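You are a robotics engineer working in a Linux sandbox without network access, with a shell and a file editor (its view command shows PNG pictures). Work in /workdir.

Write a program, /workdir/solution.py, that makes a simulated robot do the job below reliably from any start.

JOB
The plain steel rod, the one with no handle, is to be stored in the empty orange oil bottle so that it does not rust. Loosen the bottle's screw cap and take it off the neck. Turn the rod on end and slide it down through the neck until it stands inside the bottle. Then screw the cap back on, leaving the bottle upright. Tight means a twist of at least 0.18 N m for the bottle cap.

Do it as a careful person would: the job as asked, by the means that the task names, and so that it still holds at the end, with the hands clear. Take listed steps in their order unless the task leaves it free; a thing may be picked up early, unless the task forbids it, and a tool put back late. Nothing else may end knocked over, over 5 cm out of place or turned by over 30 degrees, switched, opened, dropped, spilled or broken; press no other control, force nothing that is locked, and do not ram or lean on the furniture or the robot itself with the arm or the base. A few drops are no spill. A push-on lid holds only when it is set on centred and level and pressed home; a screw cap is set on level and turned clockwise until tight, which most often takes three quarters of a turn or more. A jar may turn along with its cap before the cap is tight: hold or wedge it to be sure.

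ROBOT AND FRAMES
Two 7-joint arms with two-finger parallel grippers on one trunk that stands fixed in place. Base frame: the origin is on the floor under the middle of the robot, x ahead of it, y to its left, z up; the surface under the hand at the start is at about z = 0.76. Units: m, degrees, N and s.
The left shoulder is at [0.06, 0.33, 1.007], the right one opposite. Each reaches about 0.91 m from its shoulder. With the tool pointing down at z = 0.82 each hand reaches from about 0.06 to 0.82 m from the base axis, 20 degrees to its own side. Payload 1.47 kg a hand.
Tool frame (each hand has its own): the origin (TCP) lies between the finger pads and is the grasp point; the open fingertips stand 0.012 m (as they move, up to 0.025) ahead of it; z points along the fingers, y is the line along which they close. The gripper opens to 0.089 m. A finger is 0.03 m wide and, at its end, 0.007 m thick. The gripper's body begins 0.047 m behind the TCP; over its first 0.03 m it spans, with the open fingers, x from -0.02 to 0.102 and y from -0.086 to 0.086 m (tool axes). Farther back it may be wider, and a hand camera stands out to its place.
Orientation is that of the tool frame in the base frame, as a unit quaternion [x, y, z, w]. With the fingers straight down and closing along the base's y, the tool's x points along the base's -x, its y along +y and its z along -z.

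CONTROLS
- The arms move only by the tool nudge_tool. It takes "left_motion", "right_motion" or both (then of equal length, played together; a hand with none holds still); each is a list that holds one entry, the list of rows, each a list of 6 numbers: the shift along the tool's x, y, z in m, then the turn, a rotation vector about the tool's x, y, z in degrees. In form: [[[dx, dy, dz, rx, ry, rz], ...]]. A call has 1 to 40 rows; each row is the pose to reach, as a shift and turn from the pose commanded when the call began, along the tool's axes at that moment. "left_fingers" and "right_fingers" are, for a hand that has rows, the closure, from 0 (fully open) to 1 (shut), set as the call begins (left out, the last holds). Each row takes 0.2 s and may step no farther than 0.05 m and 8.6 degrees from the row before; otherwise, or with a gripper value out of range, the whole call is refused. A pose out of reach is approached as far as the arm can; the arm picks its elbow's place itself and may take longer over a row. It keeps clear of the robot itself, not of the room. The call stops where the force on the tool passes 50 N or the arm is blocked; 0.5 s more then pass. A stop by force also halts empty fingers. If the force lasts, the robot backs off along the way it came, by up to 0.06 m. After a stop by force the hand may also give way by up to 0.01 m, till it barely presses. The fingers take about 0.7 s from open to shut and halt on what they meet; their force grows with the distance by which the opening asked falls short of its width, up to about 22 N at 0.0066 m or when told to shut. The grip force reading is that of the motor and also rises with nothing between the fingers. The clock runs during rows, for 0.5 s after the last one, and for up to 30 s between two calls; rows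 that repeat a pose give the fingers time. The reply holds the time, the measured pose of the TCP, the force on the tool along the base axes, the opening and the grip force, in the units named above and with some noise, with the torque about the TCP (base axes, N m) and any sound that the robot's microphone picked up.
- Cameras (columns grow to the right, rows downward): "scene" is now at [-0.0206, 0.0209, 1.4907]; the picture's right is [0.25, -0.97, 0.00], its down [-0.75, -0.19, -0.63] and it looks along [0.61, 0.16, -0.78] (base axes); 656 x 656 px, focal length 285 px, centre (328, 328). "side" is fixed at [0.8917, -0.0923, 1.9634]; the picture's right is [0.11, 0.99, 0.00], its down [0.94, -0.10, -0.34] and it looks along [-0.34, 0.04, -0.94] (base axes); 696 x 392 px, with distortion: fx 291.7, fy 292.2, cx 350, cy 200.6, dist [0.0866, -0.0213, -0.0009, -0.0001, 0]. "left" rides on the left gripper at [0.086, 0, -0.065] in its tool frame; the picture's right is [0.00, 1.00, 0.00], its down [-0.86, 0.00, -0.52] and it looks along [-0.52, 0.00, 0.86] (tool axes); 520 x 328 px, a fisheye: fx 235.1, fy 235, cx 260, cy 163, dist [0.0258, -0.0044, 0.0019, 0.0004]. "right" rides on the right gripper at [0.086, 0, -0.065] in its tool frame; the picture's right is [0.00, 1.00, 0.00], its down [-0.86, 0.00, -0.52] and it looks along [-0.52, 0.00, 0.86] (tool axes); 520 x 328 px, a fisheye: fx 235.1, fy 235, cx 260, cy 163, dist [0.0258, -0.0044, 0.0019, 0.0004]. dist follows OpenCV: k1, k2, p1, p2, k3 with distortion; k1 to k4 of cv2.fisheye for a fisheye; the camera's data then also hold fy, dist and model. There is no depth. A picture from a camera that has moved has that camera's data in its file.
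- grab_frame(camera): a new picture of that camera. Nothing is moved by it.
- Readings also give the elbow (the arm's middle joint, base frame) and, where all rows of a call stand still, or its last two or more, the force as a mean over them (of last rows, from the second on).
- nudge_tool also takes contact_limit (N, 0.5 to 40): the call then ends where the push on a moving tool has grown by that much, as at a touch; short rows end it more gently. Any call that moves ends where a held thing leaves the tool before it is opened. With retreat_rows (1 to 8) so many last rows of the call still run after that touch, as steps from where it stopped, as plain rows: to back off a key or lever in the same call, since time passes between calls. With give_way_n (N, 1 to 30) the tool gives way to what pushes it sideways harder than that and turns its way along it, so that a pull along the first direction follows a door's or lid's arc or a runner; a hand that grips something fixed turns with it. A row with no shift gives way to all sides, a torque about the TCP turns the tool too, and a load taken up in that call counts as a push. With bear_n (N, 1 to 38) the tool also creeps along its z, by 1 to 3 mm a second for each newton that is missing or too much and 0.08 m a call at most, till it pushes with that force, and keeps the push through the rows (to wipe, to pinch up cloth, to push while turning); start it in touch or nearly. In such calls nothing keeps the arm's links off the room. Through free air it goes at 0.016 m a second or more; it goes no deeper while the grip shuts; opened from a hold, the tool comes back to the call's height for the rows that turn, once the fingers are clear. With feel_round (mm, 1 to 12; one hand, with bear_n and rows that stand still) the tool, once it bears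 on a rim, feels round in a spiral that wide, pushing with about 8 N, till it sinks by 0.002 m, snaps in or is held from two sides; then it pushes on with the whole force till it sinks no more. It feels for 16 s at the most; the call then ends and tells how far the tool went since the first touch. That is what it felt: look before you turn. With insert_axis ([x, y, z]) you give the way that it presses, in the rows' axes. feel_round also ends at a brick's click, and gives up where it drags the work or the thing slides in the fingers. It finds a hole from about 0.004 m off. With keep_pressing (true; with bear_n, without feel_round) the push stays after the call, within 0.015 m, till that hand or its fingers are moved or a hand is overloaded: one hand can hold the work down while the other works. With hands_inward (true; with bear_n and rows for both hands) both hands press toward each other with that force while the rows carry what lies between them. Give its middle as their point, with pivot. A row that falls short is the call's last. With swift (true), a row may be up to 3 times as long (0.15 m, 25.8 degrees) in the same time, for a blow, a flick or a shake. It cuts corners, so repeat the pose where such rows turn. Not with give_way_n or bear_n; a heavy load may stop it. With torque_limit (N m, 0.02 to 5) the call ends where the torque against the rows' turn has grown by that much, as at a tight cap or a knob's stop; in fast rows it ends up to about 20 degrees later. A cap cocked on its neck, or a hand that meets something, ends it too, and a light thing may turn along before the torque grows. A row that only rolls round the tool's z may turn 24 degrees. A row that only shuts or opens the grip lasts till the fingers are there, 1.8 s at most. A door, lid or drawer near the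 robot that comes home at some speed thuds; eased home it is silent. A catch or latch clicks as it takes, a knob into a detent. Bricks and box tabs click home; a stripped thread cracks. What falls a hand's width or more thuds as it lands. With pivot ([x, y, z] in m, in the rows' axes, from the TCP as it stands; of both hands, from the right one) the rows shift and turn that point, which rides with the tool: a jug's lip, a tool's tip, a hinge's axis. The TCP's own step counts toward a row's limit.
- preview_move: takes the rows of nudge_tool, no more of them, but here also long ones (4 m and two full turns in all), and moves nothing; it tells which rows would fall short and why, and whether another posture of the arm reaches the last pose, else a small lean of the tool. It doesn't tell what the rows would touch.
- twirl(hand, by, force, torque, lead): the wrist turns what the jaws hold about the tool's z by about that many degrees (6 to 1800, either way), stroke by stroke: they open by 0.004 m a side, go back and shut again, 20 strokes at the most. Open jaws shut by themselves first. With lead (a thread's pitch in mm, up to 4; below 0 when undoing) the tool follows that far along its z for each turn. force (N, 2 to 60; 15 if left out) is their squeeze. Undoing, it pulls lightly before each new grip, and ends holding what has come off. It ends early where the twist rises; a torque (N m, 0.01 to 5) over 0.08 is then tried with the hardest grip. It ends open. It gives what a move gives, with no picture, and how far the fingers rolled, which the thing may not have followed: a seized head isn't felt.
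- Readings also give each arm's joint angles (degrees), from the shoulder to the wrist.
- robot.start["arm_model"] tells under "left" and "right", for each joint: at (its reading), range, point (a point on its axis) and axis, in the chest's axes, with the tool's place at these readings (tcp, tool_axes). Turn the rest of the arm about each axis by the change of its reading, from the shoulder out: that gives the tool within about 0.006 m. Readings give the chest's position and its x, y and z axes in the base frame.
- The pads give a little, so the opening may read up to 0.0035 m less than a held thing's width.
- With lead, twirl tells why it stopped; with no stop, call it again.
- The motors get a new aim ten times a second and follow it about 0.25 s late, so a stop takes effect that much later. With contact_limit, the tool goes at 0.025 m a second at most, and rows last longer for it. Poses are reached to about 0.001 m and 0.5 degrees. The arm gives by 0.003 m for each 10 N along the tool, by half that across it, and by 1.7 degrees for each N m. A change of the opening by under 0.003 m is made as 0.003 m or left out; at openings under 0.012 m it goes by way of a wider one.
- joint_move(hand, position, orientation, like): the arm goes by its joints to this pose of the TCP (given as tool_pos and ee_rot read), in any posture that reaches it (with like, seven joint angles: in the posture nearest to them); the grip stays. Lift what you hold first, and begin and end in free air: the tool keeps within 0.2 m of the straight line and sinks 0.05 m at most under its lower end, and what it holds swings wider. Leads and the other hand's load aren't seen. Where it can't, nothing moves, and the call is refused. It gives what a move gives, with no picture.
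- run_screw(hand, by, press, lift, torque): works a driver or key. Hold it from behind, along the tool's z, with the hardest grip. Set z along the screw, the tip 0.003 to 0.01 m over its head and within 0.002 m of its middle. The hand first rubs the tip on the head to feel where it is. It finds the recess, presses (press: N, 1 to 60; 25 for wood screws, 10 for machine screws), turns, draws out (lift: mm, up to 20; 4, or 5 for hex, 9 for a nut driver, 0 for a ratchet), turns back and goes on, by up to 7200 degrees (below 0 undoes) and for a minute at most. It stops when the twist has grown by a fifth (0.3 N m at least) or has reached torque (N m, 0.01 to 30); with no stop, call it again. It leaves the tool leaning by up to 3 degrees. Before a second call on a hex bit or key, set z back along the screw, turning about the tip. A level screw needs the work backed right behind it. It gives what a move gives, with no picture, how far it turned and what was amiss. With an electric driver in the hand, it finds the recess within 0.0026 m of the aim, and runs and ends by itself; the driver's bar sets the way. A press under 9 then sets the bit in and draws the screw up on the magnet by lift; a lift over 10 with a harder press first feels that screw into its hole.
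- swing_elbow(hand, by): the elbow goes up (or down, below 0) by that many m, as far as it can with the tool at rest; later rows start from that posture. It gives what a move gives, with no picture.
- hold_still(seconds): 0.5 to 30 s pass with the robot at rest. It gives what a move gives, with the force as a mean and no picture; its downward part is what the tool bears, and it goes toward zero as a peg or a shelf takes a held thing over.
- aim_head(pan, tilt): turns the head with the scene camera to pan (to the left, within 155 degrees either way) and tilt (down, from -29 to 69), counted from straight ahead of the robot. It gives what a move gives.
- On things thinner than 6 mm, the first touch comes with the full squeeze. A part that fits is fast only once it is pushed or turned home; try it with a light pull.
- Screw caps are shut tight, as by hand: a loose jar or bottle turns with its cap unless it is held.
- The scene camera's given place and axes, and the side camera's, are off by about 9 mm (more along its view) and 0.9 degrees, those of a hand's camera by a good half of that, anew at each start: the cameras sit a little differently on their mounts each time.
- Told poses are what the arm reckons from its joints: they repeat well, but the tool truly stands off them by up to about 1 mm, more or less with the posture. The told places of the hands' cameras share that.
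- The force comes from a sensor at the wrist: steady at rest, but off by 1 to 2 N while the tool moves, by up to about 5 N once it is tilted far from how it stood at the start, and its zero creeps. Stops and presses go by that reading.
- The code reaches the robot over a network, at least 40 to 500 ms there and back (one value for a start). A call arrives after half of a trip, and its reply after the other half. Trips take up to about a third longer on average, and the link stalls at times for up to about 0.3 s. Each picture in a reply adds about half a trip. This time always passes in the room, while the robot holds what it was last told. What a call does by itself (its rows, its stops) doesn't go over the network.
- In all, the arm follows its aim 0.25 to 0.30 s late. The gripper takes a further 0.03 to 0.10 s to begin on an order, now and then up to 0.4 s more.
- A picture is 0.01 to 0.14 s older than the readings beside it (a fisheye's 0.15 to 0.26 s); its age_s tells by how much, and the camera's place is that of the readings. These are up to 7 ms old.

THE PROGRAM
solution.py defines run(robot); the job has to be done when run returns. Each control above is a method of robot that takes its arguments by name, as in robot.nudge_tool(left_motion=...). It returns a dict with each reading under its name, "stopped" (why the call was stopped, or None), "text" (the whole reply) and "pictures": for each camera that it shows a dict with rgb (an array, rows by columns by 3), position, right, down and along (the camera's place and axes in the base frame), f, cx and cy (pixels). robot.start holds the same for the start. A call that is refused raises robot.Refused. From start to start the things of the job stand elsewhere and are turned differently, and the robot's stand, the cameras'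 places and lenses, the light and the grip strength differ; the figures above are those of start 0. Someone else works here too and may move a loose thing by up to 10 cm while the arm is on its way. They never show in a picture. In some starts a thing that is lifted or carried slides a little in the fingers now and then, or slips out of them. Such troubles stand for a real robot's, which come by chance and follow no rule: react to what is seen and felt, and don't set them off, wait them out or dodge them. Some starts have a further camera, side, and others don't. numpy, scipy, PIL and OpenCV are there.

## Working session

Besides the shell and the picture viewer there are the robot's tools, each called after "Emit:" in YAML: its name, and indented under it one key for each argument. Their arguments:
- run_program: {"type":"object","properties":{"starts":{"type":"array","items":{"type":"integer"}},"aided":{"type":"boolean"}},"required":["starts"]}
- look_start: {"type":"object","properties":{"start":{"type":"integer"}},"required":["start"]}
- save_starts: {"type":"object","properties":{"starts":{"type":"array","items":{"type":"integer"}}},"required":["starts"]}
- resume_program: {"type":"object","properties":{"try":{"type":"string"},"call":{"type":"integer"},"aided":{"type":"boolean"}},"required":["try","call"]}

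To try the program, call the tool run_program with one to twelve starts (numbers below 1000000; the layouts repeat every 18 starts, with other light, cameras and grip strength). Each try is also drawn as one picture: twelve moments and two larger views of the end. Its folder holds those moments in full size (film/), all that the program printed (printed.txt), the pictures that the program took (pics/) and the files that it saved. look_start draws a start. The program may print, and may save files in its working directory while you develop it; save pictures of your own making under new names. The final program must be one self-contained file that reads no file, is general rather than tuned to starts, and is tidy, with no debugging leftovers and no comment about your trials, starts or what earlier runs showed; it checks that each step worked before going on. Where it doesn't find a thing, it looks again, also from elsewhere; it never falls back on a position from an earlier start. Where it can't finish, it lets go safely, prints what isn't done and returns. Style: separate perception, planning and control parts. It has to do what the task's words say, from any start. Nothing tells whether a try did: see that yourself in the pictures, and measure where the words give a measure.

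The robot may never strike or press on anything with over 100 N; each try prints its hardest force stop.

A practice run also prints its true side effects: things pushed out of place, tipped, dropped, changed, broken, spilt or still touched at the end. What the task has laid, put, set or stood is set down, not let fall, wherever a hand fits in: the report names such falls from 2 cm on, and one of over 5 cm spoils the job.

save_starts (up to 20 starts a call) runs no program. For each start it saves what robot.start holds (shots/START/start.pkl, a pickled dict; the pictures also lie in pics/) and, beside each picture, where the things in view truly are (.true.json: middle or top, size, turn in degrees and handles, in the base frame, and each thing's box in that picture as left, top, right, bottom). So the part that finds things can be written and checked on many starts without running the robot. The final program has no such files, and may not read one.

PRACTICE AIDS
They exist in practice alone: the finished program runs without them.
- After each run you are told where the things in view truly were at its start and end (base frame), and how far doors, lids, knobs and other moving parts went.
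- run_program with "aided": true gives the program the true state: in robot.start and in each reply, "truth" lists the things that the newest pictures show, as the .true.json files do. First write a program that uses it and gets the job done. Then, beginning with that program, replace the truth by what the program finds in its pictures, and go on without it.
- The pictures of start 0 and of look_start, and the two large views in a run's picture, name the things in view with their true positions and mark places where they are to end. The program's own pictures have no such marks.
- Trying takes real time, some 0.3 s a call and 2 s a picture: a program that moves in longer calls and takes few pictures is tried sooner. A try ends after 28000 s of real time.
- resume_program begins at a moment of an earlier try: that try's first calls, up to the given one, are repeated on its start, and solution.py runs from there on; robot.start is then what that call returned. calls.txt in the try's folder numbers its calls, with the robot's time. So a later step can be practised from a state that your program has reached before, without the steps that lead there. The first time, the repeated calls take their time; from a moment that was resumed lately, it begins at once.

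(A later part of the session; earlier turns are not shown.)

View /workdir/v/a.png

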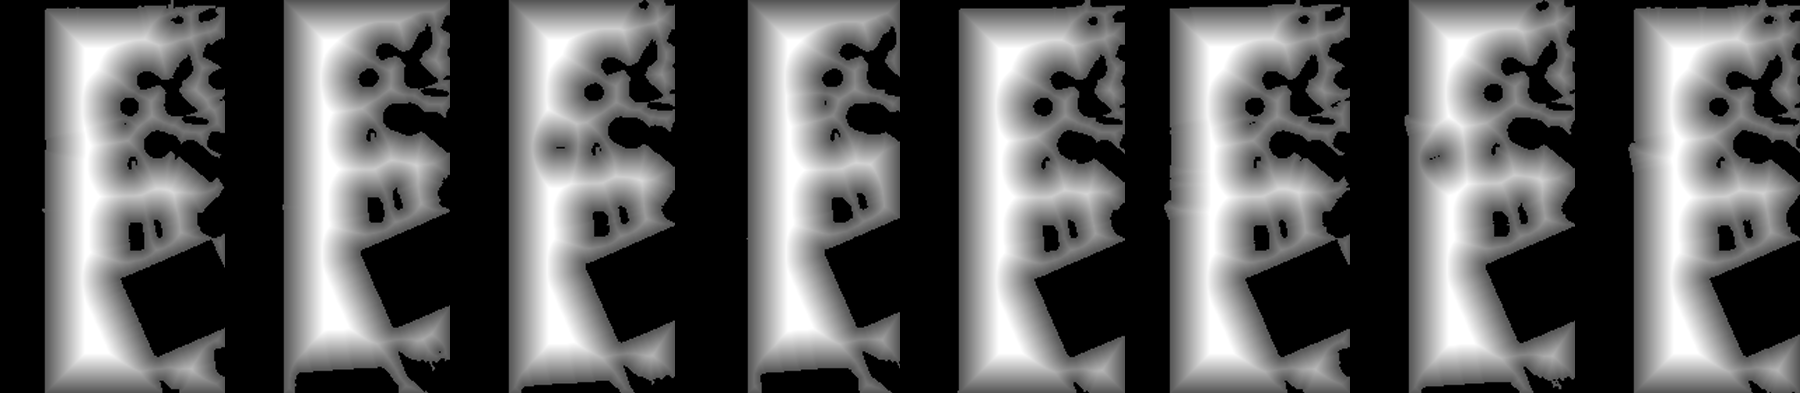

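```bash
cd /workdir && ls -la . src dev && cat src/a_head.py
```

```text
.:
total 84
drwxr-xr-x  9 agent agent  4096 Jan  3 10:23 .
drwxr-xr-x 22 root  root   4096 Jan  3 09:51 ..
drwxr-xr-x  2 agent agent  4096 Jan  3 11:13 dev
drwxr-xr-x  2 agent agent  4096 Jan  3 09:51 pics
drwxr-xr-x 24 agent agent  4096 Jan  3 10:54 runs
drwxr-xr-x 19 agent agent  4096 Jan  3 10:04 shots
-rw-r--r--  1 agent agent 35784 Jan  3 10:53 solution.py
drwxr-xr-x  2 agent agent  4096 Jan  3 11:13 src
drwxr-xr-x  3 agent agent  4096 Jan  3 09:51 start0
-rw-r--r--  1 agent agent   878 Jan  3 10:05 tools_mont.py
-rw-r--r--  1 agent agent   924 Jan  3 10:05 tools_summ.py
drwxr-xr-x  2 agent agent  4096 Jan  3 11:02 v

dev:
total 124
drwxr-xr-x 2 agent agent 4096 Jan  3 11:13 .
drwxr-xr-x 9 agent agent 4096 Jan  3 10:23 ..
-rw-r--r-- 1 agent agent 1383 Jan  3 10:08 e1.py
-rw-r--r-- 1 agent agent  994 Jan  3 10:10 e2.py
-rw-r--r-- 1 agent agent  775 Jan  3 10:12 e3.py
-rw-r--r-- 1 agent agent 1414 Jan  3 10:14 e4.py
-rw-r--r-- 1 agent agent  499 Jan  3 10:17 e5.py
-rw-r--r-- 1 agent agent  402 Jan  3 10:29 e6.py
-rw-r--r-- 1 agent agent  581 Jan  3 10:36 e7.py
-rw-r--r-- 1 agent agent 2225 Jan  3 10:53 e8.py
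-rw-r--r-- 1 agent agent 2388 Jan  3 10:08 explib.py
-rw-r--r-- 1 agent agent 2252 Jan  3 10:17 kin.py
-rw-r--r-- 1 agent agent 1440 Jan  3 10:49 lg.py
-rw-r--r-- 1 agent agent 1477 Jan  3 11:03 see.py
-rw-r--r-- 1 agent agent   74 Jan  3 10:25 stub.py
-rw-r--r-- 1 agent agent 1962 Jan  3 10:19 study.py
-rw-r--r-- 1 agent agent  861 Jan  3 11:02 t_bot.py
-rw-r--r-- 1 agent agent  384 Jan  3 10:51 t_cal.py
-rw-r--r-- 1 agent agent 1185 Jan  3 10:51 t_cal2.py
-rw-r--r-- 1 agent agent 1128 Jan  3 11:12 t_cap.py
-rw-r--r-- 1 agent agent  900 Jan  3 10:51 t_col.py
-rw-r--r-- 1 agent agent 1116 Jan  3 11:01 t_fing.py
-rw-r--r-- 1 agent agent 1291 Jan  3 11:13 t_hang.py
-rw-r--r-- 1 agent agent  417 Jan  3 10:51 t_m.py
-rw-r--r-- 1 agent agent 1196 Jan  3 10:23 t_plan.py
-rw-r--r-- 1 agent agent 1366 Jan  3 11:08 t_rod.py
-rw-r--r-- 1 agent agent  583 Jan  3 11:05 t_rodv.py
-rw-r--r-- 1 agent agent 3302 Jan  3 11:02 t_shape.py
-rw-r--r-- 1 agent agent  416 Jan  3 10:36 t_start.py
-rw-r--r-- 1 agent agent  906 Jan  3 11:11 t_v.py
-rw-r--r-- 1 agent agent 3478 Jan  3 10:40 wrap.py

src:
total 80
drwxr-xr-x 2 agent agent  4096 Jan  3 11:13 .
drwxr-xr-x 9 agent agent  4096 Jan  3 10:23 ..
-rw-r--r-- 1 agent agent  3197 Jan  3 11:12 a_head.py
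-rw-r--r-- 1 agent agent  6722 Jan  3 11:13 b1_view.py
-rw-r--r-- 1 agent agent 11760 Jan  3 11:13 b2_outline.py
-rw-r--r-- 1 agent agent  6168 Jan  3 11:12 b4_rod.py
-rw-r--r-- 1 agent agent  1703 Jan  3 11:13 b5_bench.py
-rw-r--r-- 1 agent agent 10356 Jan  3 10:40 c_plan.py
-rw-r--r-- 1 agent agent  4269 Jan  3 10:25 d_control.py
-rw-r--r-- 1 agent agent 12884 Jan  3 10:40 e_job.py
"""Store the plain steel rod in the orange oil bottle.

The left hand works from above: it turns the bottle to where it can be held, takes the cap off and screws it
back on. The right hand works level: it holds the bottle, and it turns the rod on end and lowers it in.

A hand's pose is written (x, y, z, heading, pitch) in m and degrees, with the line of its fingers level:
pitch 90 is straight down with the camera toward the heading, pitch 0 is level with the camera on top.
"""
from dataclasses import dataclass, replace
from itertools import combinations

import cv2
import numpy as np
from numpy.lib.stride_tricks import sliding_window_view
from scipy import ndimage
from scipy.optimize import least_squares
from scipy.spatial.transform import Rotation

UP = np.array([0.0, 0.0, 1.0])

# The robot and the bench (m).
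TABLE_ABOUT = 0.76
FULL_OPENING = 0.0887
FINGER_HALF_WIDTH = 0.015

# The things of the job (m); heights count from the table.
BODY_HALF = (0.062, 0.0375)
BODY_HEIGHT = 0.145
NECK_FOOT = 0.1896
RIM_HEIGHT = 0.2108
NECK_RADIUS = 0.0139
MOUTH_RADIUS = 0.0114
CAP_RADIUS = 0.0175
CAP_HEIGHT = 0.0196
CAP_TOP = 0.214
ROD_LENGTH = 0.173
ROD_RADIUS = 0.0045
CAP_GRIP = 0.007


class Failure(Exception):
    """A step that could not be done."""


def unit(heading):
    """The level unit vector with this heading."""
    a = np.radians(heading)
    return np.stack([np.cos(a), np.sin(a), np.zeros_like(a)], -1)


def heading_of(vector):
    return float(np.degrees(np.arctan2(vector[1], vector[0])))


def wrap(angle, period=360.0):
    return (angle + period / 2) % period - period / 2


def about_up(heading):
    return Rotation.from_euler("z", heading, degrees=True).as_matrix()


def turn_up_to(direction):
    """The least turn that takes the z axis to this direction."""
    return Rotation.align_vectors([direction], [UP])[0].as_matrix()


def pose(position, heading, pitch=90.0):
    return np.array([*position, heading, pitch], float)


def shifted(hand_pose, by):
    return hand_pose + np.r_[by, 0.0, 0.0]


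def tool_axes(hand_pose):
    """The tool's x, y and z axes as columns, for one pose or many."""
    ahead, pitch = unit(hand_pose[..., 3]), np.radians(hand_pose[..., 4])[..., None]
    z = ahead * np.cos(pitch) - UP * np.sin(pitch)
    x = ahead * np.sin(pitch) + UP * np.cos(pitch)
    return np.stack([x, np.cross(z, x), z], -1)


def fingertip(opening):
    """How far the fingertips stand ahead of the TCP at this opening."""
    return float(np.interp(opening, [0.0, 0.011, 0.022, 0.036, 0.049, 0.067, 0.089],
                           [0.0244, 0.0253, 0.0255, 0.0248, 0.0231, 0.0196, 0.0124]))


@dataclass
class Bottle:
    foot: np.ndarray    # the middle of its base
    heading: float      # of its long side


@dataclass
class Cap:
    middle: np.ndarray
    top: np.ndarray     # the outward normal of its closed end


@dataclass
class Rod:
    ends: np.ndarray    # of its axis, the thick one first



def from_bottle(points, bottle):
    """The level distance of points from the bottle's body."""
    local = np.abs((points - bottle.foot) @ about_up(bottle.heading))[..., :2] - BODY_HALF
    return np.linalg.norm(np.maximum(local, 0), axis=-1)
```

```bash
cd /workdir && cat src/c_plan.py src/d_control.py
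```

```text
# ----------------------------------------------------------------------------------------------------------------
# Planning
# ----------------------------------------------------------------------------------------------------------------

class Arm:
    """One arm's kinematics, for many postures at once. Like the robot, it follows a path with least joint motion."""

    def __init__(self, start, hand):
        model = start["arm_model"][hand]
        origin, chest = np.array(start["chest position"]), np.array(start["chest axes"]).T
        self.rest, self.range = np.radians(model["at"]), np.radians(model["range"])
        self.points = np.array(model["point"]) @ chest.T + origin
        self.axes = np.array(model["axis"]) @ chest.T
        self.axes /= np.linalg.norm(self.axes, axis=1, keepdims=True)
        self.tcp = chest @ model["tcp"] + origin
        self.tool = chest @ np.array(model["tool_axes"]).T
        self.shoulder = self.points[1]

    def forward(self, joints):
        """The TCP, the tool's axes, and each joint's point and axis."""
        turn, shift = np.tile(np.eye(3), (len(joints), 1, 1)), np.zeros((len(joints), 3))
        points, axes = [], []
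        for point, axis, angle in zip(self.points, self.axes, (joints - self.rest).T):
            points.append(turn @ point + shift)
            axes.append(turn @ axis)
            turn = turn @ Rotation.from_rotvec(angle[:, None] * axis).as_matrix()
            shift = points[-1] - turn @ point
        return turn @ self.tcp + shift, turn @ self.tool, np.stack(points, 1), np.stack(axes, 1)

    def follow(self, joints, poses):
        """Step to nearby poses. Gives the joints, and a margin that is below 0 where the arm can't follow."""
        wanted = tool_axes(poses)
        for _ in range(3):
            tcp, tool, points, axes = self.forward(joints)
            turn = 0.5 * np.cross(tool, wanted, axis=1).sum(2)
            error = np.concatenate([poses[:, :3] - tcp, 0.3 * turn], 1)
            jacobian = np.concatenate([np.cross(axes, tcp[:, None] - points), 0.3 * axes], 2)
            gram = jacobian.transpose(0, 2, 1) @ jacobian
            step = (jacobian @ np.linalg.solve(gram + 1e-6 * np.eye(6), error[..., None]))[..., 0]
            joints = joints + np.clip(step, -0.25, 0.25)
        to_stop = np.minimum(joints - self.range[:, 0], self.range[:, 1] - joints).min(1)
        agility = np.sqrt(np.abs(np.linalg.eigvalsh(gram)[:, 0]))
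        margin = np.minimum((np.degrees(to_stop) - 3) / 15, (agility - 0.015) / 0.04)
        return joints, np.where(np.linalg.norm(error, axis=1) < 0.002, margin, -1.0)

    def solve(self, joints, goal):
        """The joints for a pose, found from a rough posture."""
        joints = np.array([joints], float)
        for _ in range(12):
            joints, _ = self.follow(joints, goal[None])
        return joints[0]

    def spheres(self, joints, opening):
        """Centres and radii of spheres that cover the arm: 4 for the upper arm, 6 up to the wrist, then the hand."""
        tcp, tool, points, axes = self.forward(joints)
        shoulder, upper, elbow, wrist = points[:, 1], points[:, 2], points[:, 3], points[:, 5]
        fore = axes[:, 4] * ((elbow - wrist) * axes[:, 4]).sum(1, keepdims=True)
        links = [shoulder + (upper - shoulder) * k for k in (0.3, 0.65, 1.0)] + [elbow]
        links += [wrist + fore * k for k in (0.85, 0.6, 0.4, 0.2, 0.0)]
        side = opening / 2
        hand = np.array([[0, 0, -0.247, 0.052], [0, 0, -0.19, 0.045], [0, 0, -0.135, 0.052], [0, 0, -0.085, 0.056],
                         [0.082, 0, -0.068, 0.03], [0.05, 0, -0.1, 0.025],
                         [0, side + 0.02, -0.04, 0.024], [0, -side - 0.02, -0.04, 0.024],
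                         [0, side + 0.004, 0.005, 0.018], [0, -side - 0.004, 0.005, 0.018]])
        centres = np.concatenate([np.stack(links, 1), tcp[:, None] + hand[:, :3] @ tool.transpose(0, 2, 1)], 1)
        return centres, np.r_[0.08, 0.08, 0.08, 0.095, 0.07, 0.065, 0.06, 0.06, 0.062, hand[:, 3]]


def capsule(a, b, radius):
    return np.r_[a, b, radius]


def gaps(centres, radii, capsules):
    """The gap between each sphere and the nearest capsule."""
    capsules = np.asarray(capsules)
    foot, along = capsules[:, :3], capsules[:, 3:6] - capsules[:, :3]
    offset = centres[..., None, :] - foot
    share = np.clip((offset * along).sum(-1) / ((along ** 2).sum(-1) + 1e-12), 0, 1)
    return (np.linalg.norm(offset - share[..., None] * along, axis=-1) - capsules[:, 6]).min(-1) - radii


def bottle_capsules(bottle):
    sides = [bottle.foot + unit(bottle.heading) * k for k in (-0.028, 0.028)]
    return ([capsule(side, side + UP * (BODY_HEIGHT - 0.005), 0.043) for side in sides]
            + [capsule(bottle.foot, bottle.foot + UP * (CAP_TOP - 0.012), 0.022)])


def densify(waypoints, count):
    """count poses along the waypoints, leaving out the first, evenly spread by shift and turn."""
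    waypoints = np.asarray(waypoints)
    run = np.r_[0, np.cumsum(leg_lengths(waypoints) + 1e-9)]
    at = np.linspace(0, run[-1], count + 1)[1:]
    return np.column_stack([np.interp(at, run, column) for column in waypoints.T])


def leg_lengths(waypoints):
    """The length of each leg in m, with a degree counted as 5 mm."""
    legs = np.diff(waypoints, axis=0)
    return np.maximum(np.linalg.norm(legs[:, :3], axis=1), 0.005 * np.linalg.norm(legs[:, 3:], axis=1))


@dataclass
class Scene:
    """What one arm's planning knows."""
    arm: Arm
    joints: np.ndarray
    at: np.ndarray          # the hand's pose
    opening: float
    table: float
    robot_parts: list       # capsules: the other arm, the arms' feet, the neck and the head
    things: list            # capsules
    load: np.ndarray        # spheres (x, y, z, radius) in the tool frame that cover what it holds


@dataclass
class Route:
    waypoints: np.ndarray
    goal: int               # which of the goals it leads to
    margin: float           # 1 is roomy, below 0 is not possible
    joints: np.ndarray      # at its end


def clearance(scene, joints, at_work):
    """The margin of the arm to the bench, the things and the robot. At work, the hand may be close to the first two."""
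    centres, radii = scene.arm.spheres(joints, scene.opening)
    above = centres[..., 2] - radii - scene.table
    to_robot = gaps(centres[:, 2:], radii[2:], scene.robot_parts).min(1)
    to_self = np.linalg.norm(centres[:, 8:, None] - centres[:, None, :3], axis=-1) - radii[8:, None] - radii[:3]
    margins = [(above[:, :10].min(1) - 0.04) / 0.03, (to_robot - 0.005) / 0.04, to_self.min((1, 2)) / 0.03]
    if not at_work:
        margins.append((above[:, 10:].min(1) - 0.03) / 0.03)
    if scene.things:
        to_things = gaps(centres, radii, scene.things)
        margins.append((to_things[:, :11].min(1) - 0.015) / 0.04)
        if at_work != "on the bottle":
            margins.append((to_things[:, 11:].min(1) - 0.003) / 0.03)
            if len(scene.load):
                tcp, tool, _, _ = scene.arm.forward(joints)
                load = tcp[:, None] + scene.load[:, :3] @ tool.transpose(0, 2, 1)
                margins.append((gaps(load, scene.load[:, 3], scene.things).min(1) - 0.005) / 0.03)
    return np.min(margins, 0)


def rehearse(scene, joints, paths, at_work=None):
    """Follow many paths at once. Gives the joints at their ends and each path's least margin."""
    count = int(np.ceil(max(leg_lengths(np.asarray(path)).sum() for path in paths) / 0.04)) + 1
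    poses = np.stack([densify(path, count) for path in paths], 1)
    joints = np.broadcast_to(joints, (len(paths), 7)).copy()
    least = np.full(len(paths), 1.5)
    allowance = np.maximum(0.0, 0.3 - clearance(scene, joints, at_work))
    for step, goal in enumerate(poses):
        alive = least > -0.5
        if not alive.any():
            break
        joints[alive], margin = scene.arm.follow(joints[alive], goal[alive])
        room = clearance(scene, joints[alive], at_work) + allowance[alive] * max(0.0, 1 - step / 5)
        least[alive] = np.minimum(least[alive], np.minimum(margin, room))
    return joints, least


def detours(start, goal, count, rng):
    """The straight way from start to goal, and ways that rise and swing aside on the way."""
    ways = [np.array([start, goal])]
    for _ in range(count - 1):
        shares = np.sort(rng.uniform(-0.3, 1.3, (2, 5)).clip(0, 1), axis=0)
        vias = start + (goal - start) * shares
        vias[:, :3] += rng.normal(0, 1, (2, 3)) * [0.07, 0.07, 0.05] * rng.uniform() + UP * rng.uniform(0, 0.12)
        ways.append(np.vstack([start, vias, goal]))
    return ways


def plan_route(scene, goals, then=None, costs=None, tries=24):
    """The best way through free air to one of the goals.

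    then(indices, joints) gives the margins of what is to follow at these goals; costs rank the goals.
    """
    rng = np.random.default_rng(0)
    best, best_score = None, -np.inf
    for count in (tries, 5 * tries):
        paths, index = [], []
        for number, goal in enumerate(goals):
            nearest = scene.at[3] + wrap(goal[3] - scene.at[3])
            for heading in (nearest - 360, nearest, nearest + 360):
                if abs(heading - scene.at[3]) > 390:
                    continue
                ways = detours(scene.at, pose(goal[:3], heading, goal[4]), count, rng)
                paths += ways
                index += [number] * len(ways)
        index = np.array(index)
        joints, margin = rehearse(scene, scene.joints, paths)
        fine = margin > 0
        if then and fine.any():
            margin[fine] = np.minimum(margin[fine], then(index[fine], joints[fine]))
        score = np.minimum(margin, 1.0) - 0.15 * np.array([leg_lengths(path).sum() for path in paths])
        if costs is not None:
            score -= np.asarray(costs)[index]
        score[margin <= 0] = -np.inf
        k = int(np.argmax(score))
        if score[k] > best_score:
            best, best_score = Route(paths[k], int(index[k]), float(margin[k]), joints[k]), score[k]
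        if best and best.margin > 0.5:
            break
    return best


def followed_by(scene, tails, at_work):
    """A check for plan_route: from goal i, the arm has to go on along tails[i]."""
    return lambda index, joints: rehearse(scene, joints, [tails[i] for i in index], at_work)[1]


# ----------------------------------------------------------------------------------------------------------------
# Control
# ----------------------------------------------------------------------------------------------------------------

class Hand:
    """One arm with its gripper. All hands share one dict of the robot's newest readings."""

    def __init__(self, robot, readings, name):
        self.robot, self.readings, self.name = robot, readings, name
        self.arm = Arm(robot.start, name)
        self.mount = np.zeros(6)            # how its camera sits off the told place
        self.load = np.zeros((0, 4))        # spheres that cover what it holds

    def read(self, what):
        return np.array(self.readings[f"{self.name}_{what}"], float)

    @property
    def position(self):
        return self.read("tool_pos")

    @property
    def axes(self):
        return Rotation.from_quat(self.read("ee_rot")).as_matrix()

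    @property
    def pose(self):
        x, y, z = self.axes.T
        return pose(self.position, heading_of([-y[1], y[0]]), np.degrees(np.arctan2(-z[2], x[2])))

    @property
    def joints(self):
        return np.radians(self.read("joint angles"))

    @property
    def opening(self):
        return float(self.read("width"))

    def call(self, control, **arguments):
        reply = getattr(self.robot, control)(**arguments)
        self.readings.update(reply)
        return reply

    def nudge(self, rows, opening=None, **options):
        options[f"{self.name}_motion"] = [np.asarray(rows, float).tolist()]
        if opening is not None:
            options[f"{self.name}_fingers"] = float(np.clip(1 - opening / FULL_OPENING, 0, 1))
        return self.call("nudge_tool", **options)

    def rows_to(self, poses):
        position, axes = self.position, self.axes
        turns = Rotation.from_matrix(axes.T @ tool_axes(poses)).as_rotvec(degrees=True)
        return np.hstack([(poses[:, :3] - position) @ axes, turns])

    def glide(self, waypoints, step=0.035, **options):
        """Go along the waypoints, at most step a row, easing in and out. Gives why it was stopped, or None."""
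        waypoints = np.array(waypoints, float)
        waypoints[:, 3] += 360 * np.round((self.pose[3] - waypoints[0, 3]) / 360)
        waypoints = np.vstack([self.pose, waypoints])
        run = np.r_[0, np.cumsum(leg_lengths(waypoints) + 1e-9)]
        calls = int(np.ceil(run[-1] / min(0.8, 24 * step)))
        for begin, end in zip(*[np.linspace(0, run[-1], calls + 1)[k:] for k in (0, 1)]):
            count = int(np.ceil(1.5 * (end - begin) / step))
            share = np.linspace(0, 1, count + 1)[1:]
            at = np.r_[begin + (end - begin) * share ** 2 * (3 - 2 * share), end]
            poses = np.column_stack([np.interp(at, run, column) for column in waypoints.T])
            stopped = self.nudge(self.rows_to(poses), **options)["stopped"]
            if stopped:
                return stopped
        return None

    def move(self, *waypoints, step=0.035):
        """Go along the waypoints through free air, and make sure of having arrived."""
        stopped = self.glide(waypoints, step)
        off = np.linalg.norm(self.position - waypoints[-1][:3])
        if not stopped and 0.001 < off < 0.02:
            stopped = self.glide(waypoints[-1:], step)
            off = np.linalg.norm(self.position - waypoints[-1][:3])
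        if stopped or off > 0.004:
            raise Failure(f"the {self.name} hand did not get where it was sent ({stopped or 'out of reach'})")

    def feel(self, goal, force=4.0, step=0.003):
        """Go slowly toward the goal. True where a touch ended the move."""
        return self.glide([goal], step, contact_limit=force) is not None

    def open(self, opening=FULL_OPENING):
        self.nudge(np.zeros((1, 6)), opening)
        self.load = np.zeros((0, 4))

    def shut(self):
        """Close the fingers, and give the width of what they hold."""
        self.nudge(np.zeros((2, 6)), 0.0)
        return self.opening

    def holds(self, least, most):
        return least < self.opening < most and self.read("grip_force") > 8

    def look(self):
        return View(self.call("grab_frame", camera=self.name)["pictures"][self.name]).corrected(self.mount)
```

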